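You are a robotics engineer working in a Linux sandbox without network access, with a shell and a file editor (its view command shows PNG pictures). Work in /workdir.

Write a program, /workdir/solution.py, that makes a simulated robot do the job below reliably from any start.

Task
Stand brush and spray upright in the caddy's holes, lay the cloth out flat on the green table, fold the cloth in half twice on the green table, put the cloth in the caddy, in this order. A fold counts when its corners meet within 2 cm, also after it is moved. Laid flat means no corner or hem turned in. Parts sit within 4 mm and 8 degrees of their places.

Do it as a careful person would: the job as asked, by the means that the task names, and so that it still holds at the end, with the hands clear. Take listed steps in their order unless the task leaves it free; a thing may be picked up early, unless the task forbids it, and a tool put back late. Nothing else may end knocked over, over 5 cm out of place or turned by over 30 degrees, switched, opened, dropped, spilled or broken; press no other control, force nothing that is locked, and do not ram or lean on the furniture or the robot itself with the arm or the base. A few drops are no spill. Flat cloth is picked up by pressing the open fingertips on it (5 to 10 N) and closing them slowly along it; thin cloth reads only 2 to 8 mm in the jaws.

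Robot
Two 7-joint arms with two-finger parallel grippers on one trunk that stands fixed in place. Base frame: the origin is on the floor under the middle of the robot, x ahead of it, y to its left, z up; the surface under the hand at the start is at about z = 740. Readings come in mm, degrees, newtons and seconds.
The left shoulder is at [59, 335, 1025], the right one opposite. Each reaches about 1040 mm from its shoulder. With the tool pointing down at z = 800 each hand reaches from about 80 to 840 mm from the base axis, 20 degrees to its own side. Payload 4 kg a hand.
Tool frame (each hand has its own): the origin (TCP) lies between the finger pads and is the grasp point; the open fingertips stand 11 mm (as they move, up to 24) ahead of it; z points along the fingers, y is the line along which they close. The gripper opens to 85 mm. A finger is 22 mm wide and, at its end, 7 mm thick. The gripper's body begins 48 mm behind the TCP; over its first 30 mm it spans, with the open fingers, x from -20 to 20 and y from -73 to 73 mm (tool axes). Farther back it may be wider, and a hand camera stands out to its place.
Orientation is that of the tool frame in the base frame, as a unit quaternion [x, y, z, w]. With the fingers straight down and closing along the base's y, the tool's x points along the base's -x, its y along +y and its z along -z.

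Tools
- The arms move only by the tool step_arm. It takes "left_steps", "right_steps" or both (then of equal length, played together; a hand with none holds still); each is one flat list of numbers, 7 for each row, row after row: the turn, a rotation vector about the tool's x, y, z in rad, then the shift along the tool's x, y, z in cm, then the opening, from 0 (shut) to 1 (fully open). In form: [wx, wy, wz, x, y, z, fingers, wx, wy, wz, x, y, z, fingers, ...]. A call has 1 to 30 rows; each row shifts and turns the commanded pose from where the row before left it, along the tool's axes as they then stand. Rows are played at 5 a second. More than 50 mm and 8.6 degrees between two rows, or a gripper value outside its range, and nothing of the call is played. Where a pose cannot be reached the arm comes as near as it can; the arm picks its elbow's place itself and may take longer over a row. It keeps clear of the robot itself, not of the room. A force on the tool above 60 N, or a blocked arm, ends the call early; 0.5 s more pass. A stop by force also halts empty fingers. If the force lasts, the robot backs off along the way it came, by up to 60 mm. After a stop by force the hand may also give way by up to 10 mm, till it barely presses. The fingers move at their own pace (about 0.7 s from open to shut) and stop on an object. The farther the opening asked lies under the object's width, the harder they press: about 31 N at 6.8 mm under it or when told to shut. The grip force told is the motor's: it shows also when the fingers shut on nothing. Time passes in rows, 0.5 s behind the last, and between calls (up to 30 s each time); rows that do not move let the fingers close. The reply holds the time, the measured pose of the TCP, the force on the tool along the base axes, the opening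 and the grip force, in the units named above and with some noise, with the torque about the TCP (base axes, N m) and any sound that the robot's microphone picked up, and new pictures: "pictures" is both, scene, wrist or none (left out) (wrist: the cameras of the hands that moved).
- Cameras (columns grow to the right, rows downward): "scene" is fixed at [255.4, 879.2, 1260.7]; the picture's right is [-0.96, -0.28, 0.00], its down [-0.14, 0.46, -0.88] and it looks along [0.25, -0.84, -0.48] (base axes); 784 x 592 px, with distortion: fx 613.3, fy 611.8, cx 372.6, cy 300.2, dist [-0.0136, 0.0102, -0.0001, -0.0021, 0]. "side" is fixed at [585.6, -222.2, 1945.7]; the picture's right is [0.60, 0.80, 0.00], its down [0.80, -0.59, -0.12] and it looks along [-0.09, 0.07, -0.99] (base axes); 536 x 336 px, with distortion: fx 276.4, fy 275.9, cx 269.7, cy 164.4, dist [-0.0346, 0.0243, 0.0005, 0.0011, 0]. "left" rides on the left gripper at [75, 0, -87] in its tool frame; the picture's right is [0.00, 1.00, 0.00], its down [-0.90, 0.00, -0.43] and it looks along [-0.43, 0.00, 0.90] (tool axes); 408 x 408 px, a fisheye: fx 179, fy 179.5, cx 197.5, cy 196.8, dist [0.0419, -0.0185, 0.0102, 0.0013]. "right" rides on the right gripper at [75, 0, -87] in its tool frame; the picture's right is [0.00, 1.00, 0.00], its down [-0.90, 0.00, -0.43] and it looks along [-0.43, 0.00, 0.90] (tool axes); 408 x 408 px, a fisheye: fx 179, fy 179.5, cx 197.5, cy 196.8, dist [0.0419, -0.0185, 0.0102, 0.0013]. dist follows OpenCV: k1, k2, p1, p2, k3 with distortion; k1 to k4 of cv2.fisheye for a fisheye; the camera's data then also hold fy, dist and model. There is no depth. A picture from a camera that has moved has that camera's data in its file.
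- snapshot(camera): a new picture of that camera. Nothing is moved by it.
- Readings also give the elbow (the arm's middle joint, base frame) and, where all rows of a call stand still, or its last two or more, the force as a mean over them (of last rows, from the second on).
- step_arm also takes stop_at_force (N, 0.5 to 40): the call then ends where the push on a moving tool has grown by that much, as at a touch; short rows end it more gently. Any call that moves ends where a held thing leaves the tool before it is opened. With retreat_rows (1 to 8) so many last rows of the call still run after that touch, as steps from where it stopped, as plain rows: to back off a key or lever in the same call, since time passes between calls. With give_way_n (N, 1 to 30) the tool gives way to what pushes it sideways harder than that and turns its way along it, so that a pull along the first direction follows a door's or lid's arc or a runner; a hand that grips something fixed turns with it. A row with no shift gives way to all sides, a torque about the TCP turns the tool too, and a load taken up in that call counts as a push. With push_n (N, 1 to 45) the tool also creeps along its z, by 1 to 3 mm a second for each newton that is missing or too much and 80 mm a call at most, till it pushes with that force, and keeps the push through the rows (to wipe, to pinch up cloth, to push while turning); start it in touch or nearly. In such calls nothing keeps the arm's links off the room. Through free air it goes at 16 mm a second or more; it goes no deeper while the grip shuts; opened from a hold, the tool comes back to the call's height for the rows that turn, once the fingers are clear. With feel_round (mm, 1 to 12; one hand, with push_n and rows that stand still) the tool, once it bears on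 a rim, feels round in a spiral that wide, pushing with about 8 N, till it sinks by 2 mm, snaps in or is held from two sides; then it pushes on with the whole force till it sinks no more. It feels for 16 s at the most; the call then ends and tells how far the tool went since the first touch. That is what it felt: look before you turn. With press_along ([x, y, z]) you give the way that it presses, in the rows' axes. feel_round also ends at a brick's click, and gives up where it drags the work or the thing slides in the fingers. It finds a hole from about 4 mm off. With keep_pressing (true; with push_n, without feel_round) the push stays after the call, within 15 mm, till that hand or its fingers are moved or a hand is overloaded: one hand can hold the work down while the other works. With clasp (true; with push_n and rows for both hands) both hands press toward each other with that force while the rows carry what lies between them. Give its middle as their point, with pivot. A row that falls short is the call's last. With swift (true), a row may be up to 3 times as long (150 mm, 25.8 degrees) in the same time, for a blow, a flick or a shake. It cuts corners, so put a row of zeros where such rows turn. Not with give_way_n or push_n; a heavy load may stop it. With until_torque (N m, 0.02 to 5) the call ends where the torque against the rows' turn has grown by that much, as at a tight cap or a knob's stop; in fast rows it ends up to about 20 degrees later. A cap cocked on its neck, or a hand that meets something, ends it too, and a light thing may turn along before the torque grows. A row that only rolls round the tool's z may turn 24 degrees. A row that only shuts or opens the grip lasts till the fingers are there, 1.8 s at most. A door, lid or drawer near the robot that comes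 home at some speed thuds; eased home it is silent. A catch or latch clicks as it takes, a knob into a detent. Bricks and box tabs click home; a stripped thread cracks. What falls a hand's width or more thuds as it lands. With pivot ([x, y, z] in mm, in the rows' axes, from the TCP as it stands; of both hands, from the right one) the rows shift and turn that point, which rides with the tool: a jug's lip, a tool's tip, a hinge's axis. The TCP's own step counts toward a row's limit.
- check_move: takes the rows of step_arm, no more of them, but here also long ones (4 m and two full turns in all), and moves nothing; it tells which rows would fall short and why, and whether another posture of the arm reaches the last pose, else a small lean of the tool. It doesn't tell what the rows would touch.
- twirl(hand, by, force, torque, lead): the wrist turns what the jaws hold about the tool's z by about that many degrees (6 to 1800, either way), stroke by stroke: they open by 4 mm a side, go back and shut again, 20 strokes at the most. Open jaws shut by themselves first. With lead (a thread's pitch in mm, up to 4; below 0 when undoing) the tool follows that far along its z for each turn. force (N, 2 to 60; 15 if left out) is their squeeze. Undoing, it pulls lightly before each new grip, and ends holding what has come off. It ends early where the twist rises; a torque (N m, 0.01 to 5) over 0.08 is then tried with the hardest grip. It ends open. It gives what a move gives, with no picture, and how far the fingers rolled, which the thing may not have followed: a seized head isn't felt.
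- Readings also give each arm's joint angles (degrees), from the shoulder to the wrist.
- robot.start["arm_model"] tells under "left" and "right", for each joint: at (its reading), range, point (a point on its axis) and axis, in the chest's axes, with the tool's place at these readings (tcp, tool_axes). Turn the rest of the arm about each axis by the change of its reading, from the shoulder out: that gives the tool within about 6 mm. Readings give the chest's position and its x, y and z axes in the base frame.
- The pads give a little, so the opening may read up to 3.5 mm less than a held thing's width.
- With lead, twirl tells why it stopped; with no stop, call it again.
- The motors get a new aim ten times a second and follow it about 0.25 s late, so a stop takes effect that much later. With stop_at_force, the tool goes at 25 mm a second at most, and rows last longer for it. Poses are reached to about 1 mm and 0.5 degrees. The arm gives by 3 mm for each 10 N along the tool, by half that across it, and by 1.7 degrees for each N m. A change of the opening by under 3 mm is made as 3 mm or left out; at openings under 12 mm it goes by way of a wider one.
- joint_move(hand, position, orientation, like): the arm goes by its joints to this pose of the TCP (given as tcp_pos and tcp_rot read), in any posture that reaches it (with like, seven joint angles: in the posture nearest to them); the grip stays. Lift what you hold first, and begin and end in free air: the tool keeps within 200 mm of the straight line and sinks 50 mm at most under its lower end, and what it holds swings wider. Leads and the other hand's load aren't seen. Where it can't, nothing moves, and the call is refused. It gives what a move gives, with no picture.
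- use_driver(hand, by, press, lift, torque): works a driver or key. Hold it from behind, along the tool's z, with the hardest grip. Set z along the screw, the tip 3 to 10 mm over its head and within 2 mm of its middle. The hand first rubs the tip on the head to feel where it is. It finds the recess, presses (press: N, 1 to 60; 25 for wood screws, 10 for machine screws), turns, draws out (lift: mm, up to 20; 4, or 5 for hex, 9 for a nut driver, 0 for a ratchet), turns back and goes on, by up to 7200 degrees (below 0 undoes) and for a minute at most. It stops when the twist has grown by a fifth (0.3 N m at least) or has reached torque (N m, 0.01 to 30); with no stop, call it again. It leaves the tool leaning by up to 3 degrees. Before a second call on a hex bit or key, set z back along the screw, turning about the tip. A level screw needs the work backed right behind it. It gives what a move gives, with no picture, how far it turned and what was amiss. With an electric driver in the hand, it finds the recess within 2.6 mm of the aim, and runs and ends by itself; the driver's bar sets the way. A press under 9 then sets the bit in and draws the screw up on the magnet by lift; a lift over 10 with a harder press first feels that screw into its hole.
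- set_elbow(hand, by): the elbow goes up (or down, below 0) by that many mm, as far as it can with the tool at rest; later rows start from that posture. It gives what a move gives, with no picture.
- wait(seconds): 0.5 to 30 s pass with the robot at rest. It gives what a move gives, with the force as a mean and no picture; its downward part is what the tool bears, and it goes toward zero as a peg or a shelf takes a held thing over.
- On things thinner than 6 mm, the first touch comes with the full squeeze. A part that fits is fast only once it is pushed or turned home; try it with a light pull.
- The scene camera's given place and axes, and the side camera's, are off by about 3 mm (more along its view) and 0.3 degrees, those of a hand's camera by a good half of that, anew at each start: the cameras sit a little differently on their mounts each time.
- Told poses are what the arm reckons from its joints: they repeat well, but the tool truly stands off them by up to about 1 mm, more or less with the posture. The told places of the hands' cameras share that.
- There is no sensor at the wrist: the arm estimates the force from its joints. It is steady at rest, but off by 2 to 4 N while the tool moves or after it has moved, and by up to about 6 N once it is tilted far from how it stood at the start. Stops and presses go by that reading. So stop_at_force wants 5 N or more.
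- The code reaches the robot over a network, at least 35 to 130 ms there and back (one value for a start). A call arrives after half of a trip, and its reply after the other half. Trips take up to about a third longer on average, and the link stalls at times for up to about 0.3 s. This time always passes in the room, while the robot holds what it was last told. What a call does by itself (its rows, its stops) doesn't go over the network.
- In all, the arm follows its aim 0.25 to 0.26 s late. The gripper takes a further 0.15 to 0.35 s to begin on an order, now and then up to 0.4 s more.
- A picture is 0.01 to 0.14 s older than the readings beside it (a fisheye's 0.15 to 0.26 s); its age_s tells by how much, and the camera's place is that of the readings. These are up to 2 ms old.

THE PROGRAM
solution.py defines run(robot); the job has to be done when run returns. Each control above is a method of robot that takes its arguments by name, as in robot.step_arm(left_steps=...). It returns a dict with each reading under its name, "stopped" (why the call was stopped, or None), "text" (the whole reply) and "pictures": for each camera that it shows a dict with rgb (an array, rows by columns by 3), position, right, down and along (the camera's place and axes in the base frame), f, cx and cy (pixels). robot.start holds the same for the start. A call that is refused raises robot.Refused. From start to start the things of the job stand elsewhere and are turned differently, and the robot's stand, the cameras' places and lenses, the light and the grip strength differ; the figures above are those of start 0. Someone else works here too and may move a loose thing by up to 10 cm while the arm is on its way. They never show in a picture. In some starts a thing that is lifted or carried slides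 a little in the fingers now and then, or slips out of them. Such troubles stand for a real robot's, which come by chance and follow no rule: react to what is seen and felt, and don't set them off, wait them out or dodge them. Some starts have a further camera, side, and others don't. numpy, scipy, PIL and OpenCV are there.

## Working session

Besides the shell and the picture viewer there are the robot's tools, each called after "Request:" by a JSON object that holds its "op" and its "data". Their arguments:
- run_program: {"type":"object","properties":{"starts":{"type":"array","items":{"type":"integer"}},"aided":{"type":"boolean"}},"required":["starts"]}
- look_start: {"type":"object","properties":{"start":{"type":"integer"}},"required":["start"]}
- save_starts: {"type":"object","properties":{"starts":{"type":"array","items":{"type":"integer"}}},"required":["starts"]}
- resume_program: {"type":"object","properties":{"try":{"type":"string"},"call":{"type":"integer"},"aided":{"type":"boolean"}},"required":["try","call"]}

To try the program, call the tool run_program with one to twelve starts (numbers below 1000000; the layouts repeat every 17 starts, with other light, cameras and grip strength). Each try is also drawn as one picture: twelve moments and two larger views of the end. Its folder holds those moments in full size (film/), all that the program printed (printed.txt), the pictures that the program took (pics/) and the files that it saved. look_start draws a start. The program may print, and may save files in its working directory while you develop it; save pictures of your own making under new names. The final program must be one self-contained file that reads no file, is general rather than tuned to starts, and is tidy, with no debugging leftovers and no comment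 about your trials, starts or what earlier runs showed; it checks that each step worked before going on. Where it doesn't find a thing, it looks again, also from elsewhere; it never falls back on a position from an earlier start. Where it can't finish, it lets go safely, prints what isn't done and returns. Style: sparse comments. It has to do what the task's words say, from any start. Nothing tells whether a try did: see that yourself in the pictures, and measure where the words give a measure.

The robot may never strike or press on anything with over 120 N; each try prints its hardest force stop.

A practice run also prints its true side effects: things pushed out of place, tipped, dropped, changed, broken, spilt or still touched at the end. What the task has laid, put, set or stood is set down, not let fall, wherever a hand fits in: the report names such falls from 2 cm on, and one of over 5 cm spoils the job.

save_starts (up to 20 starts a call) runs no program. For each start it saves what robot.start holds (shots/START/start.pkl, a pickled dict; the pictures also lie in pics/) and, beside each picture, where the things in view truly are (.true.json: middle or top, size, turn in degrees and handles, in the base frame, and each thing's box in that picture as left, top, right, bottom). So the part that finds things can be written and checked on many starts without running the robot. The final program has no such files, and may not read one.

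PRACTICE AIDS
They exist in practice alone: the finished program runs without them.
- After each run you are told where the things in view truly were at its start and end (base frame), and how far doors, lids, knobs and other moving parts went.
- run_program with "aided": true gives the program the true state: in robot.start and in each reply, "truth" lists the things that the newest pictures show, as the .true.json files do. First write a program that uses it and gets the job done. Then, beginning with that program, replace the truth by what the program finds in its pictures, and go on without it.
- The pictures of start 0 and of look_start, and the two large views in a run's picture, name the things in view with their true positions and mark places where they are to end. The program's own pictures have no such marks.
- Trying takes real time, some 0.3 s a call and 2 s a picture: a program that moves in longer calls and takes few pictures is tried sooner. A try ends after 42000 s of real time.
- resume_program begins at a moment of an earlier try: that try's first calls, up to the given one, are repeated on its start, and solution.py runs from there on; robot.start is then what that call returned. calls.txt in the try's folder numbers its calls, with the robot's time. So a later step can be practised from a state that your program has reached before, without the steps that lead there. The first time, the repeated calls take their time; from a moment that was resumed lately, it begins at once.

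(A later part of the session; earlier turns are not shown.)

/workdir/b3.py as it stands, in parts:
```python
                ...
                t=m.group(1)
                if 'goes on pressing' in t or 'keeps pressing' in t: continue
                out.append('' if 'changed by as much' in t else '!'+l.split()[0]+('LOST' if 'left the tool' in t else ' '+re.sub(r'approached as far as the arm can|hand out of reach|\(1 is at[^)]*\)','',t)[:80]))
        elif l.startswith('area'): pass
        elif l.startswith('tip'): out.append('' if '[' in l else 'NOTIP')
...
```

```bash
cd /workdir; cat b5.py; python3 b5.py 028 030 031 037 2>&1 | cut -c1-170; grep -a "quarter call" runs/03[01]*/log.txt runs/028*/log.txt | cut -c1-200 | sort -t= -k5 | head -40
```

```text
import sys,re,glob,json,numpy as np
exec(open('b4.py').read().split("for f in sorted")[0])
for f in sorted(g for r in sys.argv[1:] for g in glob.glob(f'/workdir/runs/{r}_start*/log.txt')):
    N=notes(f); k=f.split('/')[-2]
    for i,(t,H,w) in enumerate(N[:-1]):
        if t!='halve' or N[i+1][0]=='halve': continue
        c=N[i+1][1]
        o=np.argsort(H[:,0]); near=sorted(o[:2],key=lambda j:-H[j,1]); far=sorted(o[2:],key=lambda j:-H[j,1])
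        nL,nR,fL,fR=*near,*far
        dl=c[nL]-c[fL]; dr=c[nR]-c[fR]
        sk=np.linalg.norm(H[nL]-H[fR])-np.linalg.norm(H[nR]-H[fL])
        ang=lambda a,b:np.degrees(np.arctan2((a-b)[0],(a-b)[1]))
        print(k,'nL',nL,'nR',nR,'par',nL%2,'skew %4d'%sk,'hem ang n%5.1f f%5.1f'%(ang(H[nL],H[nR]),ang(H[fL],H[fR])),'| top-bottom y: L%4d R%4d  mean %5.1f | v L%3d R%3d z'%(dl[1],dr[1],(dl[1]+dr[1])/2,-dl[0],-dr[0]),(c[[nL,nR,fL,fR],2]-740).astype(int),w[-1] if w else '')
030_start58 nL 3 nR 2 par 1 skew    3 hem ang n  4.1 f  2.8 | top-bottom y: L  20 R  22  mean  21.0 | v L304 R311 z [1 1 1 2] 
030_start58 nL 3 nR 2 par 1 skew    0 hem ang n  8.0 f  6.7 | top-bottom y: L  42 R  38  mean  40.0 | v L306 R314 z [1 1 1 2] 
030_start58 nL 3 nR 2 par 1 skew    8 hem ang n  6.1 f  5.4 | top-bottom y: L  40 R  35  mean  37.5 | v L308 R312 z [1 1 1 2] 
030_start58 nL 3 nR 2 par 1 skew    7 hem ang n  6.0 f  5.6 | top-bottom y: L  39 R  34  mean  36.5 | v L308 R311 z [1 1 1 2] 
030_start58 nL 3 nR 2 par 1 skew    9 hem ang n  5.3 f  5.2 | top-bottom y: L  36 R  34  mean  35.0 | v L309 R310 z [1 1 1 2] 
030_start59 nL 2 nR 1 par 0 skew    5 hem ang n -4.4 f -3.9 | top-bottom y: L   6 R   2  mean   4.0 | v L  4 R  7 z [2 9 1 2] ['2.20', '3.30']
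030_start60 nL 0 nR 1 par 0 skew   -1 hem ang n  9.7 f 11.9 | top-bottom y: L   3 R   4  mean   3.5 | v L  4 R  4 z [4 2 2 1] ['2.70', '2.40']
030_start61 nL 0 nR 3 par 0 skew    8 hem ang n  1.1 f  1.5 | top-bottom y: L   5 R   4  mean   4.5 | v L  7 R  2 z [8 4 2 1] ['2.70', '2.40']
030_start63 nL 3 nR 2 par 1 skew  -14 hem ang n  6.5 f  4.3 | top-bottom y: L  -6 R  -7  mean  -6.5 | v L -2 R  4 z [7 1 3 1] ['2.40', '2.40']
031_start65 nL 3 nR 0 par 1 skew  -14 hem ang n  1.7 f  2.4 | top-bottom y: L -12 R -15  mean -13.5 | v L  9 R -2 z [8 1 3 1] ['2.3:27', '2.9:26']
031_start66 nL 2 nR 3 par 0 skew   16 hem ang n  0.6 f  0.4 | top-bottom y: L   7 R  10  mean   8.5 | v L  2 R  4 z [4 2 1 1] ['2.5:15', '2.5:20']
031_start67 nL 2 nR 1 par 0 skew   14 hem ang n  2.2 f  4.6 | top-bottom y: L   6 R  11  mean   8.5 | v L  0 R -2 z [2 7 1 4] ['2.4:17', '2.4:21']
031_start69 nL 1 nR 0 par 1 skew  -10 hem ang n -2.8 f -2.0 | top-bottom y: L  -6 R  -4  mean  -5.0 | v L  1 R  2 z [4 7 3 1] ['2.3:28', '2.3:28']
031_start70 nL 2 nR 3 par 0 skew   11 hem ang n  1.9 f  2.9 | top-bottom y: L   8 R  10  mean   9.0 | v L  5 R 10 z [6 1 1 1] ['2.0:42', '2.3:41']
031_start72 nL 3 nR 2 par 1 skew   -9 hem ang n -0.2 f  0.5 | top-bottom y: L  -9 R  -5  mean  -7.0 | v L -3 R -5 z [12  7  7  1] ['2.0:37', '2.3:36']
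031_start73 nL 1 nR 2 par 1 skew  -14 hem ang n  4.0 f  2.3 | top-bottom y: L -16 R  -2  mean  -9.0 | v L  6 R  5 z [15  7  1  2] ['2.4:27', '2.4:17']
031_start74 nL 3 nR 0 par 1 skew    9 hem ang n -1.7 f -1.3 | top-bottom y: L  -2 R   4  mean   1.0 | v L  6 R  4 z [1 4 3 1] ['2.3:21', '2.3:21']
031_start75 nL 3 nR 2 par 1 skew   -5 hem ang n -2.8 f -4.2 | top-bottom y: L -12 R  -2  mean  -7.0 | v L -6 R  0 z [13  2  1  1] ['2.5:22', '2.5:33']
031_start76 nL 0 nR 1 par 0 skew   19 hem ang n -2.4 f -0.7 | top-bottom y: L   4 R   8  mean   6.0 | v L  5 R  0 z [5 3 2 1] ['2.4:20', '2.4:20']
037_start77 nL 2 nR 1 par 0 skew   29 hem ang n -1.3 f  0.4 | top-bottom y: L   4 R  19  mean  11.5 | v L  4 R-11 z [ 2 14  1  2] ['2.4:24', '2.4:24']
037_start77 nL 1 nR 2 par 1 skew   10 hem ang n -4.2 f -3.9 | top-bottom y: L -27 R -12  mean -19.5 | v L  9 R-26 z [5 2 1 2] ['2.4:23', '1.9:23']
037_start78 nL 0 nR 1 par 0 skew    9 hem ang n -1.3 f -1.3 | top-bottom y: L  18 R  19  mean  18.5 | v L -4 R 29 z [1 1 2 1] ['2.5:28', '2.5:28']
037_start78 nL 0 nR 1 par 0 skew    3 hem ang n  0.2 f  0.9 | top-bottom y: L   2 R   7  mean   4.5 | v L  5 R  8 z [2 1 1 1] ['2.5:28', '2.0:28']
037_start79 nL 2 nR 1 par 0 skew   -7 hem ang n -0.9 f -0.4 | top-bottom y: L -10 R  -4  mean  -7.0 | v L  2 R-10 z [ 6 10  1  6] ['2.4:23', '2.4:15']
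037_start80 nL 3 nR 2 par 1 skew   -9 hem ang n  3.6 f  2.6 | top-bottom y: L  -3 R  -5  mean  -4.0 | v L  1 R  4 z [4 2 1 1] ['2.6:26', '2.6:27']
037_start80 nL 3 nR 0 par 1 skew    3 hem ang n -5.4 f -4.9 | top-bottom y: L  -3 R  -2  mean  -2.5 | v L  9 R  6 z [3 3 1 1] ['2.6:25', '2.6:26']
037_start81 nL 1 nR 0 par 1 skew   -2 hem ang n -3.4 f -3.1 | top-bottom y: L -14 R  -2  mean  -8.0 | v L  4 R  4 z [13  9  1  1] ['2.4:20', '2.8:19']
037_start81 nL 1 nR 2 par 1 skew    1 hem ang n  0.7 f  0.0 | top-bottom y: L -22 R -19  mean -20.5 | v L 30 R-14 z [3 1 2 5] ['2.4:20', '10.5:20']
037_start82 nL 3 nR 0 par 1 skew   -3 hem ang n  1.7 f  2.7 | top-bottom y: L  -9 R -10  mean  -9.5 | v L 13 R -1 z [2 4 1 4] ['2.4:41', '2.0:41']
037_start82 nL 2 nR 1 par 0 skew    4 hem ang n  1.3 f  0.7 | top-bottom y: L  -4 R   0  mean  -2.0 | v L 18 R  0 z [1 3 2 1] ['2.0:41', '2.4:41']
037_start83 nL 1 nR 0 par 1 skew    9 hem ang n -3.3 f -3.1 | top-bottom y: L   2 R   2  mean   2.0 | v L  4 R  5 z [8 5 5 2] ['2.0:42', '2.0:41']
037_start84 nL 2 nR 1 par 0 skew    7 hem ang n  2.8 f  3.5 | top-bottom y: L  -2 R  -1  mean  -1.5 | v L  3 R-12 z [ 6 12  3  3] ['2.0:36', '2.3:37']
037_start84 nL 3 nR 2 par 1 skew   -3 hem ang n -1.3 f -0.4 | top-bottom y: L   5 R   9  mean   7.0 | v L-24 R -3 z [7 3 1 1] ['2.0:37', '2.3:37']
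037_start85 nL 1 nR 0 par 1 skew   10 hem ang n  1.6 f  2.6 | top-bottom y: L  -3 R  -3  mean  -3.0 | v L  2 R-10 z [2 2 1 1] ['2.0:40', '8.8:32']
037_start86 nL 0 nR 3 par 0 skew    8 hem ang n  0.0 f  2.6 | top-bottom y: L  10 R  11  mean  10.5 | v L  3 R  3 z [5 5 1 1] ['2.2:24', '3.0:24']
037_start87 nL 0 nR 1 par 0 skew    3 hem ang n  3.9 f  3.6 | top-bottom y: L   1 R   1  mean   1.0 | v L  6 R  3 z [3 2 1 1] ['2.4:23', '2.4:24']
037_start87 nL 3 nR 2 par 1 skew   -1 hem ang n -1.3 f -1.6 | top-bottom y: L -17 R -15  mean -16.0 | v L  8 R-21 z [ 4  1  2 13] ['2.4:24', '2.4:24']
037_start88 nL 0 nR 1 par 0 skew    7 hem ang n -0.9 f -1.1 | top-bottom y: L  -7 R  -7  mean  -7.0 | v L  6 R-27 z [4 5 3 5] ['3.2:20', '2.9:8']
037_start88 nL 0 nR 1 par 0 skew    3 hem ang n -2.4 f -4.0 | top-bottom y: L   1 R   6  mean   3.5 | v L  0 R -4 z [4 8 1 5] ['2.9:23', '2.6:23']
runs/031_start67/log.txt:== 09 quarter call=99 t=218.3 real=1563 true [[334, -160, 744], [336, -149, 747], [333, 162, 742], [333, 156, 741]] top 753.0 open 0.5
runs/031_start76/log.txt:== 10 quarter call=107 t=231.1 real=1502 true [[284, 161, 745], [287, -152, 743], [287, -160, 741], [289, 157, 742]] top 751.0 open 0.5
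runs/031_start67/log.txt:== 10 quarter call=110 t=243.9 real=1787 true [[334, -155, 744], [336, -145, 747], [331, 159, 742], [332, 153, 741]] top 754.0 open 0.49
runs/031_start65/log.txt:== 12 quarter call=123 t=250.5 real=1698 true [[295, -174, 741], [293, -159, 741], [291, 155, 743], [282, 143, 748]] top 762.0 open 0.49
runs/030_start60/log.txt:== 14 quarter call=121 t=254.3 real=2648 true [[284, 160, 744], [286, -156, 742], [290, -160, 741], [288, 157, 742]] top 753.0 open 0.5
runs/031_start67/log.txt:== 11 quarter call=121 t=269.9 real=2008 true [[333, -153, 744], [336, -143, 747], [332, 160, 742], [332, 154, 741]] top 756.0 open 0.49
runs/031_start69/log.txt:== 16 quarter call=149 t=286.4 real=1838 true [[336, -118, 747], [336, 197, 744], [337, 203, 743], [338, -114, 741]] top 748.0 open 0.5
runs/031_start73/log.txt:== 15 quarter call=149 t=295.7 real=2041 true [[290, 162, 741], [284, 146, 755], [279, -158, 747], [284, -156, 742]] top 755.0 open 0.51
runs/031_start69/log.txt:== 17 quarter call=159 t=307.5 real=2001 true [[332, -110, 748], [334, 191, 744], [335, 196, 743], [334, -107, 741]] top 758.0 open 0.5
runs/030_start63/log.txt:== 17 quarter call=156 t=311.6 real=2766 true [[283, 159, 743], [283, -155, 741], [279, -162, 741], [285, 153, 747]] top 752.0 open 0.51
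runs/031_start75/log.txt:== 16 quarter call=157 t=312.1 real=2054 true [[333, 160, 741], [333, -157, 741], [333, -159, 742], [339, 148, 753]] top 753.0 open 0.51
runs/031_start75/log.txt:== 17 quarter call=167 t=336.8 real=2311 true [[328, 154, 741], [332, -155, 741], [332, -158, 742], [334, 142, 753]] top 753.0 open 0.5
runs/031_start70/log.txt:== 14 quarter call=157 t=339.4 real=2127 true [[293, -164, 741], [285, 153, 741], [280, 161, 746], [283, -154, 741]] top 755.0 open 0.51
runs/031_start70/log.txt:== 15 quarter call=167 t=371.3 real=2457 true [[304, -158, 741], [282, 148, 741], [275, 149, 746], [294, -147, 741]] top 757.0 open 0.49
runs/031_start74/log.txt:== 19 quarter call=182 t=390.9 real=2920 true [[279, -152, 744], [283, -156, 741], [286, 162, 743], [280, 160, 741]] top 757.0 open 0.49
runs/031_start66/log.txt:== 20 quarter call=192 t=402.0 real=3025 true [[287, -121, 741], [283, 195, 741], [281, 202, 744], [283, -111, 742]] top 753.0 open 0.5
runs/031_start72/log.txt:== 21 quarter call=211 t=451.6 real=3095 true [[332, 161, 747], [333, -156, 741], [338, -161, 747], [335, 152, 752]] top 752.0 open 0.51
```

```bash
cd /workdir; diff dev/old/r036/cloth.py dev/cloth.py | cut -c1-200; diff dev/old/r036/job.py dev/job.py | cut -c1-200
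```

```text
10,15d9
< def anchored(anchor, out, a, w, step=0):
<     """Place and angles of jaws with one finger at anchor and the other farther out, lower by step."""
<     roll = math.asin(step / (w + 7))
<     return anchor + out * (w / 2 + 3.5) * math.cos(roll), vec(a[0], a[1], math.degrees(roll) * np.sign(toward(a[0] + 90) @ out))
< 
< 
45c39
<         return Shape(cam, (self.near - 40, self.far, self.right, self.left + 40), TOP + z)
---
>         return Shape(cam, (self.near - 40, self.far, self.right, self.left + 70), TOP + z)
99,101c93,94
<     def shut(self, hands, shift=(0, 0, 3.5)):
<         half = vec(*shift) * (0.5, 0.5, 1)
<         self.move({h: to(self.p[h] + half) for h in hands}, *([{h: to(w=5) for h in hands}] if K // 4 % 2 else []), {h: to(self.p[h] + shift, w=0) for h in hands})
---
>     def shut(self, hands):
>         self.move({h: to(w=5) for h in hands}, {h: to(w=0) for h in hands})
110,119c103,107
<     def pinch(self, grips, width, pile=0, seen=None):
<         """Press the open fingertips on the cloth and close them along it."""
<         if not self.approach(grips, width, pile, seen):
<             return False
<         widths = (width, width, *np.linspace(width, 10 + 0.75 * pile, round(width / 8) + 1))
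<         self.move(*[{h: to(w=w) for h in grips} for w in widths], push_n=7)
<         return self.shut(grips)
< 
<     def unpinch(self, hands, width):
<         self.move(*[{h: to(w=w) for h in hands} for w in (0, 0, *np.linspace(12, width, 7))], push_n=5)
---
>     def press(self, grips, widths, push):
>         """Press the fingertips on the cloth and close or open them along it."""
>         under = {h: self.p[h] - jaws(xy, 0, a, self.w[h])["p"] for h, (xy, a) in grips.items()}
>         steps = [self.w[h] for h in grips][:1] * 4 + list(np.linspace(*widths, round(np.ptp(widths) / 7) + 1))[1:]
>         self.move(*[{h: to(jaws(xy, 0, a, w)["p"] + under[h], a, w) for h, (xy, a) in grips.items()} for w in steps], push_n=push)
121,124c109,110
<     def sweep(self, h, anchor, out, a, widths, push, step=0, seen=None):
<         """Press on a packet and open or close the jaws along it, while the finger at anchor stays where it is."""
<         spots = [anchored(anchor, out, a, w, step) for w in widths]
<         if not self.approach({h: spots[0]}, widths[0], 10, seen):
---
>     def pinch(self, grips, widths=(40, 10), pile=0, seen=None, push=7):
>         if not self.approach(grips, widths[0], pile, seen):
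126,130c112,114
<         self.move({h: to(), "rows": 4}, push_n=push)
<         poses = [jaws(xy, 0, a, w) for (xy, a), w in zip(spots, widths)]
<         off = self.p[h] - poses[0]["p"]
<         self.move(*[{h: to(t["p"] + off, t["a"], w)} for t, w in zip(poses, [*widths[1:], widths[-1]])], push_n=push)
<         return True
---
>         self.press(grips, widths, push)
>         self.move({h: to(self.p[h] + UP * 3.5) for h in grips})
>         return self.shut(grips)
272c256
<                 if grip and self.pinch({h: grip}, 40):
---
>                 if grip and self.pinch({h: grip}):
285c269
<         for p, q in ((p, q) for p in s.corners for q in s.corners if min(p.worth, q.worth) > 0.4):
---
>         for p, q in ((p, q) for p in s.corners for q in s.corners if min(p.worth, q.worth) > 0.25):
318c302
<             if self.pinch(hem[0], 40):
---
>             if self.pinch(hem[0]):
324c308
<             if self.pinch({h: grip}, 40, 10 * (self.caddy.room(grip[0]) < 0)):
---
>             if self.pinch({h: grip}, pile=10 * (self.caddy.room(grip[0]) < 0)):
331a316,319
>     def wiped_in_vain(self, end, out, slack):
>         before = [was for at, way, was in self.strokes if way @ out > 0.9 and abs((end - at) @ perp(out)) < 60]
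>         return bool(before) and slack > before[-1] - 6
> 
334c322
<         if s.area < 0.62 * SIDE ** 2 or len(self.strokes) > 7:
---
>         if s.area < 0.62 * SIDE ** 2 or len(self.strokes) > 9:
337,338c325,330
<         ears = [(end, out, end - out * 240, 2.5 * missing) for end, out, missing in s.blunt_corners() if missing > 6]
<         turned_in = max(line[3] for line in lines) > 75 or any(ear[3] > 30 for ear in ears)
---
>         most, blunt = max(line[3] for line in lines), max(missing for *_, missing in s.blunt_corners())
>         turned_in = most > 75 or blunt > 12 or any(slack > 25 and self.wiped_in_vain(end, out, slack) for end, out, _, slack in lines)
>         if turned_in and self.hem_grips(s):
>             return None
>         if most < 20 and not turned_in and K % 2:
>             lines += [(end - out * 8, out, start + out * 40, 7 + skew) for end, out, start, skew in s.short_diagonals()]
340,343c332
<         for end, out, hold, slack in lines + [ear for ear in ears if self.relaid and ear[3] < 50]:
<             before = [was for at, way, was in self.strokes if abs(way @ out) > 0.9 and abs((end - at) @ perp(out)) < 60]
<             in_vain = before and slack > before[-1] - 6
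<             turned_in |= bool(in_vain and slack > 25)
---
>         for end, out, hold, slack in lines:
345c334,335
<             if slack > 13 and beyond > slack / 2 and self.free_for_finger(hold) and not in_vain:
---
>             hopeless = self.wiped_in_vain(end, out, slack) or (not 18 < slack < 40 and self.wiped_in_vain(end, -out, slack))
>             if slack > (28 if turned_in else 13) and beyond > slack / 2 and self.free_for_finger(hold) and not hopeless:
348,349c338
<         if found and not (turned_in and self.hem_grips(s)):
<             return max(found, key=lambda x: x[0])[1:]
---
>         return max(found, key=lambda x: x[0], default=[0])[1:]
369c358
<     facing, patted, misses = 0, False, 0
---
>     misses = 0
375,376c364
<         # The upper layer is left a little short, as the second fold fans it outward.
<         grips = {h: self.grip_at(h, s.rim(p + 2 * perp(d), -OUT[h] * d) - OUT[h] * d * 13, heading(d), then=(self.comb_place(h), 90 - heading(d)))
---
>         grips = {h: self.grip_at(h, s.rim(p, -OUT[h] * d) - OUT[h] * d * 13, heading(d), then=(self.comb_place(h), 90 - heading(d)))
381c369
<         if self.pinch(grips, 40, 0, s):
---
>         if self.pinch(grips, (46, (15, 10)[(K + K // 2) % 2]), 0, s):
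383c371,375
<             self.move(*edge.lift(vec(self.near + 40, self.mid), 175))
---
>             span = edge.span + (K // 2 % 2) * np.clip(SIDE - 28 - edge.span, 0, 10)
>             log("   span %.1f %.1f" % (edge.span, span))  #D
>             self.move(*edge.lift(vec(self.near + 40, self.mid), 175, span))
>             edge.span = span
>             peek(self, "h hung")  #D
389c381,382
<         grips = {h: self.grip_at(h, s.rim(p, -OUT[h] * d) - OUT[h] * d * 17, heading(d) + 180, -12 * OUT[h], step=360)
---
>         beside = perp(d) * (0, 5, -5)[self.misses % 3]
>         grips = {h: self.grip_at(h, s.rim(p + beside, -OUT[h] * d) - OUT[h] * d * 17, heading(d) + 180, -12 * OUT[h], step=360)
394c387,388
<         if not self.pinch(grips, 64, 3, s):
---
>         log("   grips", grips)  #D
>         if not self.pinch(grips, (79, (20, 12)[(K + K // 2) % 2]), 3, s, 9):
397,398c391,392
<         if self.misses < 3 and not all(3.2 < self.width(h) < 6.5 for h in HANDS):
<             return self.unpinch(HANDS, 64)
---
>         if self.misses < 3 and not all(2.8 < self.width(h) < 6.5 for h in HANDS):
>             return self.press(grips, (5, 82), 5)
402,403c396,397
<         self.draw(edge, self.comb(130, 22) + [(120, 42, 38), (180, 18, 45)], 130, 20)
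<         self.facing, self.patted, self.misses = 0, False, 0
---
>         self.draw(edge, self.comb(130, 22) + [(120, 42, 38), (175, 20, 45), (220, 18, 45)], 130, 20)
>         self.misses = 0
405,406c399
<     def pat(self, s, h="right"):
<         """Stroke the packet's layers out along both hems toward its open corner."""
---
>     def close_up(self, s):
408,436c401,430
<         k = np.argmax(corners @ toward(self.facing + 225))
<         note(self, "pat", s)  #D
<         for start, beside, first in ((corners[k - 3], corners[k - 1], 16), (corners[k - 1], corners[k - 3], 35)):
<             out, line = unit(corners[k] - start), start + unit(beside - corners[k]) * 24
<             for anchor in (line + out * first, line + out * (norm(corners[k] - start) - 96)):
<                 grip = self.grip_at(h, anchor + out * 28, heading(out) + 90)
<                 if grip:
<                     self.sweep(h, anchor, out, grip[1], np.linspace(12, 85, 11), (4, 7)[K // 2 % 2])
<                     self.move({h: to(self.p[h] + UP * 25)}, speed=120)
<                     peek(self, "stroked")  #D
<         self.patted = True
< 
<     def stow(self, s, h="right"):
<         """Take the packet by its last fold, let it hang and lay it into the tray from the tray's left wall on."""
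<         fold, back = max(s.middle_lines(), key=lambda ends: (ends[0] - ends[1]) @ toward(self.facing))
<         d, caddy = unit(fold - back), self.caddy
<         V = (K + self.stows) % 2  #D
<         width = (64, 80)[V]
<         anchor = s.rim(fold, -d) - d * (width - 11)
<         grip = self.grip_at(h, anchor + d * 25, heading(d) + 270, step=360)
<         note(self, "stow%d" % V, s, [grip] if grip else [])  #D
<         if not grip:
<             return self.open_out(s)
<         if not self.sweep(h, anchor, d, grip[1], np.linspace(width, 14, width // 5), 6, 5.5, s):
<             return
<         peek(self, "swept", h)  #D
<         if not self.shut([h], P(-4 * d, (3.5, 0)[V])) or self.width(h) < 3.4:
<             return
<         peek(self, "shut", h)  #D
---
>         corner = corners[np.argmax(corners @ toward(225))]
>         for off in (0, 50):  #D
>             self.move({"left": self.camera_over("left", corner + toward(45) * (12 - off), 150, 45)}, REST)
>             self.look("left")
>             log("   closeup", self.robot.n, self.robot.cloth and self.robot.cloth["own_corners"], "corner", corner)  #D
> 
> 
> class Stowing(ClothHands):
>     def slide_out(self, s, edge, h="left"):
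>         """Slide the packet till its first fold stands out over the table's left edge."""
>         fold, back = max(s.middle_lines(), key=lambda ends: ends[0][1] - ends[1][1])
>         d = unit(fold - back)
>         if not self.approach({h: (s.rim(fold, -d) - d * 52, vec(heading(d) + 90, 0, 0))}, 0, 6, s):
>             return False
>         self.move({h: to(), "rows": 3}, push_n=5)
>         self.move({h: to(P(edge - (0, 20), self.p[h][2]), (180, 0, 0))}, push_n=5, speed=100)
>         self.move({h: to(self.p[h] + UP * 50)})
>         return True
> 
>     def take_overhang(self, edge, h="left"):
>         a = leaned(180, toward(270) * 62)
> 
>         def at(out, height, w):
>             return {h: jaws(edge + (0, out), height, a, w)}
>         aside = to(P((300, self.caddy.centre[1] - 230), TOP + 330), (INWARD[other(h)], 0, 0), 85)
>         self.move({**at(60, 70, 44), other(h): aside}, at(52, 14, 44), {**at(8, 0, 44), "speed": 100}, at(8, 2, 20), at(8, 3, 12))
>         if self.shut([h]) and self.width(h) > 2.7:
>             return True
>         self.move(at(8, 2, 36), {"rows": 2}, at(60, 14, 36), at(60, 110, 36))
>         return False
438,441c432,443
<         def over(left, height, roll=0):
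<             return {h: tip_to(h, P(caddy.at(6, left), TOP + height), caddy.yaw + 180, lean=toward(caddy.yaw + 90) * roll)}
<         self.move({h: to(self.p[h] + P(-15 * d, 70))}, {h: to(self.p[h] + P(-55 * d, 165))}, over(135, 175), speed=150)
<         peek(self, "hung")  #D
---
>     def stow(self, s, h="left"):
>         """Take the packet by its faces at the table's edge, and lay it into the tray from the right wall on."""
>         def over(xy, height, lean, yaw=0):
>             return {h: tip_to(h, P(xy, TOP + height), yaw + 180, lean=toward(yaw - 90) * lean)}
>         edge = vec(430, self.left)
>         note(self, "stow", s)  #D
>         if not (self.slide_out(s, edge) and self.take_overhang(edge)):
>             return edge - (0, 50)
>         self.move(over(edge - (0, 12), 60, 45), over(edge - (0, 70), 150, 25), over(edge - (0, 120), 190, 20), speed=150)
>         self.move(over(self.caddy.at(0, 200), 190, 30))
>         self.find_caddy([Sight(self.look(other(h)))], again=True)
>         path = ((-128, 185, 40), (-126, 160, 40), (-88, 149, 38), (-40, 128, 36), (5, 90, 36), (40, 48, 38), (58, 22, 40))
443,445c445,446
<             self.move(over(130, 152), over(92, 141), over(52, 123, 8), over(7, 88, 18), over(-28, 48, 28), over(-47, 20, 35), speed=130)
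<             self.facing, self.patted = caddy.yaw - 90, False
<             self.stows += 1  #D
---
>             self.move(*[over(self.caddy.at(0, left), *pose, self.caddy.yaw) for left, *pose in path], speed=140)
>         return self.caddy.centre
5c5
< class Job(ItemWork, Smoothing, Folding):
---
> class Job(ItemWork, Smoothing, Folding, Stowing):
9c9
<     cap, stows = 400, 0  #D
---
>     cap, redo = 640, 380  #D
48c48
<             if self.robot.t > self.cap + 250 * (stage > 0) or (stage < 3 and self.stows):  #D
---
>             if self.robot.t > self.cap + 130 * (stage > 0) and stage < 4:  #D
50a51,54
>             if stage == 3:  #D
>                 note(self, "packet", s)  #D
>                 self.close_up(s)  #D
>                 stage *= self.robot.t > self.redo  #D
58,62d61
<             elif stage > 2 and not self.patted:
<                 self.pat(s)
<             elif stage == 4 and self.stows < 2:  #D
<                 self.stow(s)  #D
<                 self.put_down()  #D
65a65,66
>             elif stage == 3:
>                 at = self.stow(s)
67,69c68,70
<                 (self.open_out, self.halve, self.quarter, self.stow)[stage](s)
<                 self.put_down()
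<                 at = (vec(self.near + 270, self.mid), vec(self.near + 180, self.mid), vec(self.near + 130, self.mid + 20), self.caddy.centre)[stage]
---
>                 (self.open_out, self.halve, self.quarter)[stage](s)
>                 at = vec(self.near + (270, 180, 170)[stage], self.mid)
>             self.put_down()
```

```bash
cd /workdir; for k in 79; do awk '/== .. stow/{p=1} p' runs/037_start$k/log.txt | head -60 | cut -c1-260; done
```

```text
== 36 stow call=302 t=640.2 real=4808 true [[373, -42, 743], [376, -41, 741], [389, -56, 746], [374, -47, 745]] top 763.0 open 0.26
     area 0.275 whole True [[533.7 -49.4] a94 r[133, 145] b2.2 w0.90] [[527.5 101.2] a105 r[137, 85] b2.3 w0.37] [[388.6 115. ] a96 r[93, 141] b2.5 w0.78]
  #303 t=645.1  | l [456.8, 55.7, 875.1] F[0.7, -1.5, 2.4] w0.0 g18.7 j[11, 40, -39, 93, 28, 58, -57] | r [400.2, -330.4, 1040.6] F[-0.5, 0.9, -1.6] w26.0 g0.1 j[-37, 8, -41, 101, 6, 73, 114]
  #305 t=646.7  | l [456.1, 56.3, 791.7] F[1.1, 1.3, 2.7] w0.0 g18.1 j[14, 47, -34, 97, 34, 47, -61]
  #306 t=647.5  | l [456.4, 56.3, 773.8] F[0.9, 1.3, 2.3] w0.0 g18.5 j[14, 48, -33, 98, 35, 44, -62]
  #307 t=648.8 {'push_n': 5} | l [456.5, 56.0, 771.7] F[0.0, 0.8, 1.4] w0.0 g18.3 j[14, 49, -32, 98, 35, 44, -63]
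  #308 t=652.2 {'push_n': 5} | l [430.2, 334.0, 764.5] F[-0.5, -2.5, 6.3] w0.0 g18.6 j[-21, 40, -29, 120, 40, 29, -38]
  #309 t=653.4  | l [430.1, 334.2, 813.7] F[0.1, 1.9, -0.2] w0.0 g18.4 j[-26, 35, -35, 118, 34, 37, -32]
  #310 t=658.5  | l [429.9, 397.3, 817.0] F[-2.1, 0.5, 1.8] w28.7 g0.0 j[-70, 62, -59, 104, 16, 53, 11] | r [336.6, -510.7, 1059.7] F[0.3, 0.8, -0.6] w65.3 g0.0 j[-48, 4, -15, 100, 1, 76, 17]
  #311 t=663.0  | l [430.0, 382.1, 753.9] F[-2.9, 1.1, 3.7] w11.6 g0.0 j[-73, 86, -58, 92, 14, 62, 24] | r [301.1, -610.9, 1070.5] F[-1.2, 0.4, -0.3] w83.1 g0.1 j[-55, 9, -6, 93, 1, 79, -41]
  #312 t=664.7  | l [430.5, 382.3, 753.7] F[-4.2, 0.7, 3.1] w0.0 g17.0 j[-73, 86, -58, 92, 14, 62, 24]
   pinched 0.0:17
  #313 t=667.1  | l [429.7, 433.5, 860.7] F[-2.5, 0.8, 3.0] w36.0 g0.0 j[-77, 76, -63, 88, 7, 75, 21]
  #314 t=670.2  | l [399.7, 330.0, 1040.2] F[2.0, 0.7, 2.2] w36.0 g0.1 j[-45, 10, -51, 101, 8, 72, -69]
  #315 t=673.4 {'hand': 'left', 'position': [399.7, 330.0, 1040.2], 'like': [5, 10, 0, 100, 0, 70, -90], 'orientation': [0.7071067811882138, 0.7071067811848812, 0.0, 0.0]} | l [399.7, 330.0, 1040.5] F[-2.3, 1.1, -0.2] w36.0 g0.0 j[0, 5, 0, 102, 0, 73, -90]
  #316 t=676.9  | l [354.6, 304.0, 1072.6] F[-0.3, 0.6, 1.8] w85.2 g0.1 j[1, -2, -4, 103, 0, 78, -4] | r [401.4, -330.6, 1038.6] F[-1.2, 0.5, 0.9] w83.1 g0.1 j[-24, 7, -27, 101, 4, 73, -64]
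  #318 t=679.5  | l [378.7, 30.2, 1073.4] F[-0.6, 0.8, 1.0] w85.2 g0.1 j[29, 19, -20, 80, 6, 82, -49] | r [400.1, -330.6, 1039.9] F[-1.9, -0.7, -0.2] w83.1 g0.0 j[-24, 7, -26, 101, 3, 72, -63]
   stage? area 0.243 stray 6.6 skew 2.1 whole True [137.8 149.7 157.4 166.5] gaps [ 4.  5.  7. 18. 20. 21.] open 0.26
== 37 packet call=320 t=679.5 real=4948 true [[373, -42, 743], [376, -41, 741], [389, -56, 746], [374, -47, 745]] top 762.0 open 0.26
     area 0.268 whole True [[532.6 -48.3] a93 r[125, 145] b2.1 w0.91] [[525.9 101.2] a105 r[137, 93] b1.7 w0.38] [[388.7 114. ] a95 r[85, 137] b3.0 w0.78]
  #321 t=684.8  | l [437.8, 10.1, 803.1] F[-0.3, 1.3, 1.9] w85.2 g0.0 j[16, 50, -41, 94, 40, 53, 62]
   closeup 322 [[373.0, -42.0, 743.0], [376.0, -41.0, 741.0], [389.0, -56.0, 746.0], [374.0, -47.0, 745.0]] corner [375.3 -52. ]
  #323 t=686.4  | l [400.9, -25.5, 803.1] F[-1.0, 1.8, 0.9] w85.2 g0.0 j[22, 49, -41, 95, 39, 52, 57]
   closeup 324 [[373.0, -42.0, 743.0], [376.0, -41.0, 741.0], [389.0, -56.0, 746.0], [374.0, -47.0, 745.0]] corner [375.3 -52. ]
== 38 stow call=324 t=686.4 real=4966 true [[373, -42, 743], [376, -41, 741], [389, -56, 746], [374, -47, 745]] top 762.0 open 0.26
     area 0.268 whole True [[532.6 -48.3] a93 r[125, 145] b2.1 w0.91] [[525.9 101.2] a105 r[137, 93] b1.7 w0.38] [[388.7 114. ] a95 r[85, 137] b3.0 w0.78]
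  #325 t=691.2  | l [456.4, 54.4, 873.6] F[-0.5, -0.3, 1.8] w0.0 g18.5 j[29, 34, -9, 94, 6, 52, -38] | r [399.6, -330.5, 1040.3] F[-0.9, 1.3, -0.4] w83.1 g0.1 j[-24, 7, -27, 101, 3, 73, -63]
  #327 t=692.7  | l [456.2, 55.9, 791.4] F[1.2, 1.6, 2.2] w0.0 g19.1 j[30, 42, -7, 98, 7, 41, -40]
  #328 t=693.5  | l [456.8, 55.5, 774.6] F[-1.5, -0.8, 2.2] w0.0 g18.8 j[30, 44, -7, 99, 7, 38, -40]
  #329 t=694.8 {'push_n': 5} | l [456.5, 55.3, 772.4] F[-0.7, 0.1, 2.3] w0.0 g18.3 j[30, 44, -7, 99, 7, 38, -40]
  #330 t=698.2 {'push_n': 5} | l [430.9, 333.0, 764.2] F[0.0, -1.6, 5.9] w0.0 g18.2 j[-7, 37, -9, 121, 13, 23, -11]
  #331 t=699.4  | l [431.3, 334.2, 812.6] F[-0.2, 0.9, 1.5] w0.0 g18.7 j[-9, 30, -11, 119, 11, 32, -9]
  #332 t=703.2  | l [428.7, 382.6, 755.0] F[-3.4, 1.2, 2.1] w12.1 g0.1 j[-64, 74, -37, 93, -11, 62, 46] | r [299.9, -610.4, 1069.9] F[-0.3, 0.5, -1.3] w83.1 g0.1 j[-50, 8, -1, 93, 0, 79, -41]
  #333 t=704.7  | l [428.9, 383.2, 754.2] F[-3.4, 0.8, 1.0] w0.0 g18.3 j[-64, 75, -37, 93, -10, 62, 46]
   pinched 0.0:18
  #334 t=707.1  | l [430.1, 433.7, 860.9] F[-2.7, 1.1, 2.9] w36.0 g0.1 j[-68, 64, -39, 88, -13, 77, 42]
  #335 t=709.9  | l [357.1, 304.2, 1074.4] F[-0.6, 0.3, 0.5] w84.8 g0.0 j[-46, 0, -49, 101, 0, 79, -4] | r [399.3, -329.4, 1040.4] F[-1.2, 0.2, 0.0] w83.1 g0.1 j[-20, 6, -22, 102, 2, 72, -62]
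  #337 t=712.8  | l [377.1, 30.8, 1072.5] F[0.2, 1.9, 1.3] w84.8 g0.1 j[8, 26, -57, 80, 22, 85, -63] | r [400.2, -329.9, 1039.5] F[-0.4, 1.1, 2.0] w83.1 g0.0 j[-20, 7, -22, 101, 3, 73, -63]
   stage? area 0.244 stray 6.7 skew 2.7 whole True [138.  150.1 158.7 166.6] gaps [ 4.  5.  7. 17. 20. 21.] open 0.26
== 39 packet call=339 t=712.8 real=5047 true [[373, -42, 743], [376, -41, 741], [389, -55, 746], [374, -47, 745]] top 762.0 open 0.26
     area 0.269 whole True [[532.8 -48.4] a92 r[125, 145] b2.4 w0.93] [[525.9 101.5] a105 r[137, 93] b1.7 w0.35] [[388.5 114.8] a96 r[81, 137] b3.1 w0.77]
  #340 t=718.1  | l [436.0, 11.0, 802.7] F[0.1, 1.3, 1.6] w84.8 g0.0 j[5, 64, -70, 94, 64, 70, 46]
   closeup 341 [[373.0, -42.0, 743.0], [376.0, -41.0, 741.0], [389.0, -55.0, 746.0], [374.0, -47.0, 745.0]] corner [374.2 -51.2]
  #342 t=719.9  | l [400.3, -25.1, 802.9] F[0.4, 1.7, 3.0] w84.8 g0.1 j[11, 64, -70, 94, 64, 70, 40]
   closeup 343 [[373.0, -42.0, 743.0], [376.0, -41.0, 741.0], [389.0, -55.0, 746.0], [374.0, -47.0, 745.0]] corner [374.2 -51.2]
== 40 stow call=343 t=719.9 real=5063 true [[373, -42, 743], [376, -41, 741], [389, -55, 746], [374, -47, 745]] top 762.0 open 0.26
     area 0.269 whole True [[532.8 -48.4] a92 r[125, 145] b2.4 w0.93] [[525.9 101.5] a105 r[137, 93] b1.7 w0.35] [[388.5 114.8] a96 r[81, 137] b3.1 w0.77]
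  #344 t=724.7  | l [456.0, 56.2, 874.0] F[-0.9, 1.0, 2.0] w0.0 g16.8 j[6, 44, -49, 93, 37, 61, -64] | r [400.3, -330.3, 1039.5] F[-0.6, 0.9, 0.3] w83.1 g0.0 j[-20, 7, -22, 101, 3, 73, -63]
  #346 t=726.5  | l [456.1, 56.3, 791.6] F[-1.4, 1.0, 2.4] w0.0 g16.2 j[8, 50, -44, 97, 44, 51, -69]
  #347 t=727.4  | l [456.1, 55.8, 774.1] F[-0.9, 0.7, 2.3] w0.0 g16.2 j[9, 52, -42, 98, 45, 49, -70]
  #348 t=728.7 {'push_n': 5} | l [456.0, 55.8, 772.3] F[0.1, -0.2, 1.3] w0.0 g16.6 j[9, 52, -42, 98, 45, 48, -70]
  #349 t=732.1 {'push_n': 5} | l [430.4, 334.5, 764.5] F[1.1, -2.5, 3.4] w0.0 g16.7 j[-28, 43, -38, 120, 49, 33, -46]
  #350 t=733.3  | l [431.3, 334.1, 813.1] F[-0.4, 0.1, 1.0] w0.0 g16.8 j[-32, 38, -45, 118, 42, 40, -39]
  #351 t=737.2  | l [429.3, 382.4, 754.2] F[-4.1, 1.8, 2.6] w11.6 g0.0 j[-76, 90, -64, 92, 21, 64, 17] | r [300.1, -610.9, 1069.9] F[-0.6, 0.9, -1.8] w83.1 g0.1 j[-47, 8, 3, 93, -1, 78, -40]
  #352 t=738.6  | l [429.1, 382.9, 754.2] F[-2.9, 1.1, 2.7] w0.0 g18.6 j[-76, 90, -64, 92, 21, 64, 17]
   pinched 0.0:18
  #353 t=741.6  | l [430.2, 434.3, 860.3] F[-3.0, 0.2, 2.6] w36.0 g0.1 j[-79, 80, -70, 88, 14, 76, 15]
  #354 t=744.6  | l [400.5, 329.6, 1040.6] F[0.2, 1.4, 1.7] w36.0 g0.1 j[-49, 12, -58, 100, 10, 74, -72]
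  #355 t=748.1 {'hand': 'left', 'position': [400.5, 329.6, 1040.6], 'like': [5, 10, 0, 100, 0, 70, -90], 'orientation': [0.7071067811882138, 0.7071067811848812, 0.0, 0.0]} | l [400.7, 329.0, 1040.6] F[-0.4, -1.1, 1.9] w36.0 g0.1 j[0, 6, 0, 102, 0, 73, -90]
  #356 t=751.6  | l [354.9, 304.2, 1072.9] F[-1.1, 0.2, 2.5] w85.2 g0.0 j[1, -2, -4, 103, 0, 78, -5] | r [399.0, -330.0, 1039.1] F[-1.5, -0.5, -0.3] w83.1 g0.0 j[-17, 6, -19, 102, 2, 73, -62]
```

```bash
cd /workdir; sed -i "s/        elif l.startswith('area'): pass/        elif l.startswith(('area','grips','closeup','span','peek h')): pass/" b3.py; sed -i "s/if 'goes on pressing' in t/if 'stops so far' in t[:14] or 'goes on pressing' in t/" b3.py; python3 b3.py 037 83 84 85 86 87 88 | cut -c1-260
```

```text
## 83 
 A0.17 03first#38 w2.6:42 04hang 05hang t359 06tent#65 w2.0:41 t247
 A0.80 st36 31,62,34|3,10,34 07wipe 62@2
 A0.95 st7 9,3,12|4,9,8 08wipe 20@-43
 A0.95 st5 7,10,6|3,8,5 09wipe 20@47
 A0.96 st5 3,11,5|2,10,2 10wipe 21@136
 A0.95 st6 6,12,6|5,10,1 11wipe 23@-132
 A0.95 st7 9,11,1|4,10,0 camera [ 0.3 -0.7] true [ 0.2 -1.9]
 A0.94 st8 8,13,3|6,11,2 12wipe 13@2
 A0.96 st6 5,4,2|3,10,1 13wipe 14@-42
 A0.95 st5 7,11,5|5,9,1 14halve#132 w2.0:42/2.0:41
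 A0.49 st3 [156, 157, 313, 318] gaps[5, 6] 15quarter#146 w3.6:41/4.0:41 <qhung 54>
 A0.25 st2 [156, 156, 157, 159] gaps[4, 6, 9, 12, 12, 12] 16packet#160 17first#164 w2.3:41 18hang 19hang 20hang 21hang t335 22tent#206 w2.6:41 t271
 A0.85 st11 56,43,34|2,6,15 23wipe 56@3 JM
 A0.87 st7 50,35,31|2,5,10 24relay-1#228 w7.3:42/2.0:41
 A0.84 st9 33,50,67|3,-1,6 B14 25wipe 67@-176
 A0.97 st9 21,5,5|3,0,7 B13 26relay1#247 w2.6:41/2.3:41
 A0.90 st10 48,22,16|16,3,-1 B12 27wipe 48@1
 A0.97 st11 4,1,10|17,4,-1 B15 28first#267 w2.3:41 29hang t356 30tent#285 31hang t326 32tent#297 33hang t341 34tent#309 w2.3:10 t263
 A0.80 st25 37,37,23|49,25,11 35end0#322 TROUBLE cap end real 5445.30 t 687.20 done 2
## 84 
 A0.19 03first#39 w2.0:37 04hang 05hang 06hang 07hang t304 08tent#81
 A0.42 st58 [132, 184, 249, 347] 09first#85 w2.3:36 10hang t366 11tent#102 12hang t385 13tent#114 w2.0:36 t234
 A0.90 st19 17,28,10|1,8,31 14wipe 31@84
 A0.97 st2 10,8,3|2,2,4 camera [1.8 1.3] true [0.3 2.5]
 A0.96 st2 13,9,3|2,3,5 15wipe 13@-4
 A0.97 st5 2,5,6|5,5,3 16halve#146 w2.0:36/2.3:37
 A0.49 st9 [154, 159, 308, 316] gaps[5, 15] 17quarter#160 weak 4.3:9 w6.5:13/4.0:36
 A0.48 st6 [153, 157, 300, 307] gaps[11, 15] 18quarter#172 weak 5.2:8 w7.2:16/4.3:36
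 A0.47 st10 [152, 156, 293, 308] gaps[13, 15] 19first#184 w3.2:36 20hang 21hang 22hang 23hang t375 24tent#228 w2.3:36 t233
 A0.81 st9 26,24,24|30,33,51 25wipe 51@-87
 A0.86 st11 6,12,14|32,28,45 26relay1#248 w2.3:37/2.9:36
 A0.91 st10 26,23,24|9,3,6 27wipe 26@0
 A0.96 st7 4,4,18|10,5,5 28wipe 18@2
 A0.96 st6 11,4,3|12,7,2 29halve#274 weak 2.9:8 w2.0:37/2.3:37
 A0.51 st8 [153, 167, 310, 311] gaps[10, 25] 30first#289 w2.0:36 31hang t306 32tent#306 w2.0:37 t270
 A0.76 st44 28,60,142|6,4,23 B55 33end0#319 TROUBLE cap end real 5845.78 t 690.30 done 2
## 85 
 A0.22 st36 03first#36 w4.9:28 04hang t301 05tent#54 06hang t348 07tent#66 08hang t352 09tent#78 10hang t370 11tent#90 w2.9:29 t248
 A0.46 st14 [22, 279, 308, 428] 12first#103 w2.3:41 13hang t358 14tent#120 w2.9:12 t258
 A0.69 st14 32,51,56|86,57,19 15wipe 86@80
 A0.71 st14 27,45,48|83,57,17 B8 16wipe 48@4
 A0.85 st8 6,3,-6|83,41,1 B8 17relay1#147 weak 3.2:7 w2.3:40/8.8:31
 A0.88 st8 34,31,33|4,3,1 18wipe 33@1
 A0.88 st9 37,34,33|6,2,-4 B6 19relay-1#167 w2.0:40/2.3:40
 A0.88 st11 67,31,20|-1,0,-4 20wipe 67@-179
 A0.97 st8 sk18 3,5,18|0,2,-3 21wipe 25@132
 A0.98 st4 5,6,7|0,3,-8 22wipe 18@-136
 A0.96 st6 sk20 9,10,3|1,8,-5 23wipe 27@-48
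 A0.96 st6 9,11,4|0,6,-3 camera [2.4 0.9] true [2.7 2. ]
 A0.96 st6 10,11,4|1,8,-1 24halve#212 w2.0:40/8.8:32
 A0.49 st4 [154, 156, 312, 319] gaps[4, 10] 25quarter#226 w4.3:40/8.5:40
 A0.48 st6 [153, 155, 309, 314] gaps[5, 8] 26quarter#237 moved!
 A0.46 st6 [148, 152, 301, 307] gaps[5, 8] 27quarter#242 w0.0:33/6.8:16
 A0.41 st22 [152, 154, 240, 291] gaps[6, 8] 28first#252 w2.9:40 29hang 30hang 31hang 32hang t325 33tent#296 w3.2:11 t249
 A0.80 st18 33,33,55|67,17,11 B19 34end0#309 TROUBLE cap end real 5633.49 t 666.90 done 2
## 86 
 A0.15 03first#38 weak 5.5:3 w4.1:24 04hang t311 05tent#56 w1.5:25 t265
 A0.95 st10 sk22 14,10,19|1,0,13 06wipe 19@-2
 A0.97 st5 11,3,0|2,4,5 camera [1.2 1.4] true [2.4 3.5]
 A0.97 st5 12,4,2|3,5,7 07halve#81 w2.2:24/3.0:24
 A0.49 st7 [138, 156, 315, 325] gaps[11, 12] 08quarter#95 w6.7:17/4.8:25
 A0.49 st8 [139, 155, 311, 316] gaps[9, 13] 09quarter#106 w4.1:25/5.2:25 <qhung 34>
 A0.26 st8 [154, 155, 157, 170] gaps[9, 12, 13, 14, 20, 20] 10packet#120 11first#124 weak 5.5:3 w3.3:24 12hang 13hang 14hang 15hang
 A0.24 st40 [108, 144, 151, 198] 16first#172 weak 5.2:6 w4.4:25 17hang 18hang 19hang t371 20tent#208 21hang t359 22tent#220
 A0.48 st45 [139, 214, 245, 432] 23first#224 w2.2:24 24hang t334 25tent#241 26hang t347 27tent#253 28hang t346 29tent#265 30hang t347 31tent#277
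 A0.50 st44 [127, 225, 264, 386] 32first#281 weak 2.2:3 w1.9:24 33hang t381 34tent#299 weak 3.0:4 w2.2:16 t240
 A0.84 st20 53,42,28|0,11,27 B8 35end0#313 TROUBLE cap end real 6251.40 t 673.50 done 2
## 87 
 A0.17 03first#51 weak 4.8:5 w3.7:10 04hang t343 05tent#69 weak 5.4:3 w2.4:23 t228
 A0.82 st20 49,38,14|8,22,34 06wipe 49@-1
 A0.90 st18 7,19,8|14,16,21 07wipe 21@-92
 A0.94 st5 sk18 6,13,10|13,8,5 08wipe 25@40
 A0.94 st4 6,12,7|5,11,8 09wipe 22@-49
 A0.95 st5 3,11,3|5,9,3 10wipe 22@-139
 A0.93 st6 sk19 5,13,6|8,12,5 11wipe 26@130
 A0.94 st7 3,12,7|9,12,2 camera [0.9 0.2] true [0.7 1.7]
 A0.93 st7 4,15,7|9,13,3 12wipe 15@-5
 A0.96 st8 1,0,4|7,13,4 13wipe 15@40
 A0.95 st4 3,9,4|4,8,4 14wipe 18@130
 A0.96 st5 1,8,4|5,7,2 15halve#151 w2.4:23/2.4:24
 A0.49 st3 [154, 158, 314, 315] gaps[3, 6] 16quarter#165 w9.9:14/9.9:20
 A0.45 st3 [146, 150, 295, 301] gaps[3, 7] 17first#176 w0.0:19
 A0.49 st3 [156, 156, 308, 311] gaps[3, 4] 18first#185 w2.7:24 19hang 20hang 21hang 22hang t382 23tent#229 w2.4:23 t239
 A0.52 st33 [168, 222, 272, 283] 24first#242 w2.4:23 25hang t370 26tent#259 w2.0:24 t239
 A0.71 st51 20,51,86|17,52,47 27relay-1#272 w9.5:23/2.7:23
 A0.81 st9 63,47,40|1,11,15 28wipe 63@-177
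 A0.91 st7 sk20 13,17,18|0,12,21 29wipe 18@179
 A0.92 st9 13,17,10|4,12,22 30wipe 13@-177
 A0.92 st8 11,16,12|4,13,22 31wipe 22@89
 A0.92 st4 12,14,10|7,12,14 32wipe 18@135
 A0.95 st3 7,8,8|4,8,9 33halve#319 w2.4:24/2.4:24
 A0.49 st12 [156, 163, 310, 314] gaps[19, 28] 34quarter#333 weak 7.5:7 w4.1:24/8.8:21
 A0.47 st11 [137, 162, 301, 305] gaps[18, 29] 35quarter#347 moved!
 A0.47 st12 [148, 163, 302, 307] gaps[18, 29] 36quarter#352 weak 4.1:4 w3.1:24/8.5:12 <qhung 70>
 A0.28 st37 [150, 152, 153, 189] gaps[14, 23, 46, 53, 60, 65] 37end0#366 TROUBLE cap end real 5450.17 t 709.10 done 2
## 88 
 A0.22 st38 03first#37 w7.0:11 04hang 05hang t349 06tent#63 w0.0:19 07hang t351 08tent#81 09hang t346 10tent#93 weak 6.4:3 w3.5:23 t227
 A0.82 st26 20,37,48|6,7,73 11wipe 73@94
 A0.87 st28 16,22,21|6,3,63 12wipe 63@90
 A0.91 st23 sk35 14,14,8|7,2,46 13wipe 46@89
 A0.91 st16 sk28 13,13,8|6,3,42 14relay1#128 w8.0:13/2.6:24
 A0.83 st17 41,54,54|-1,3,1 15wipe 54@0
 A0.97 st8 15,0,6|2,6,1 16wipe 15@0
 A0.97 st7 3,2,6|6,6,1 camera [1.5 2.1] true [0.5 1.8]
 A0.97 st8 6,3,8|6,7,2 17halve#159 weak 3.5:6 6.1:5 w3.2:20/2.9:8
 A0.49 st11 [148, 165, 311, 315] gaps[9, 28] 18quarter#174 weak 3.8:7 w3.5:23/9.6:20 !#184LOST
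 A0.47 st7 [141, 164, 305, 308] gaps[9, 29] 19quarter#188 weak 4.8:3 w8.0:23/3.8:23
 A0.46 st10 [139, 164, 291, 310] gaps[11, 28] 20first#200 w2.9:24 21hang t301 22tent#217 w2.9:23 t268
 A0.76 st19 44,62,72|35,3,16 B6 23wipe 72@-1
 A0.93 st14 sk20 15,9,6|32,3,6 24wipe 32@82
 A0.93 st13 sk18 19,12,6|27,2,7 25relay1#244 w7.0:10/2.6:23
 A0.82 st14 47,59,52|3,-4,0 26wipe 52@2
 A0.96 st8 23,9,4|4,0,0 27wipe 23@1
 A0.96 st4 6,6,10|6,3,1 28halve#270 weak 3.5:3 3.2:2 w2.9:23/2.6:23
 A0.45 st6 [137, 143, 316, 316] gaps[3, 8] 29quarter#285 w5.8:23/9.9:19 <qhung 60>
 A0.27 st34 [143, 155, 158, 178] gaps[7, 20, 58, 60, 76, 79] 30end0#299 TROUBLE cap end real 5412.07 t 670.30 done 2
```

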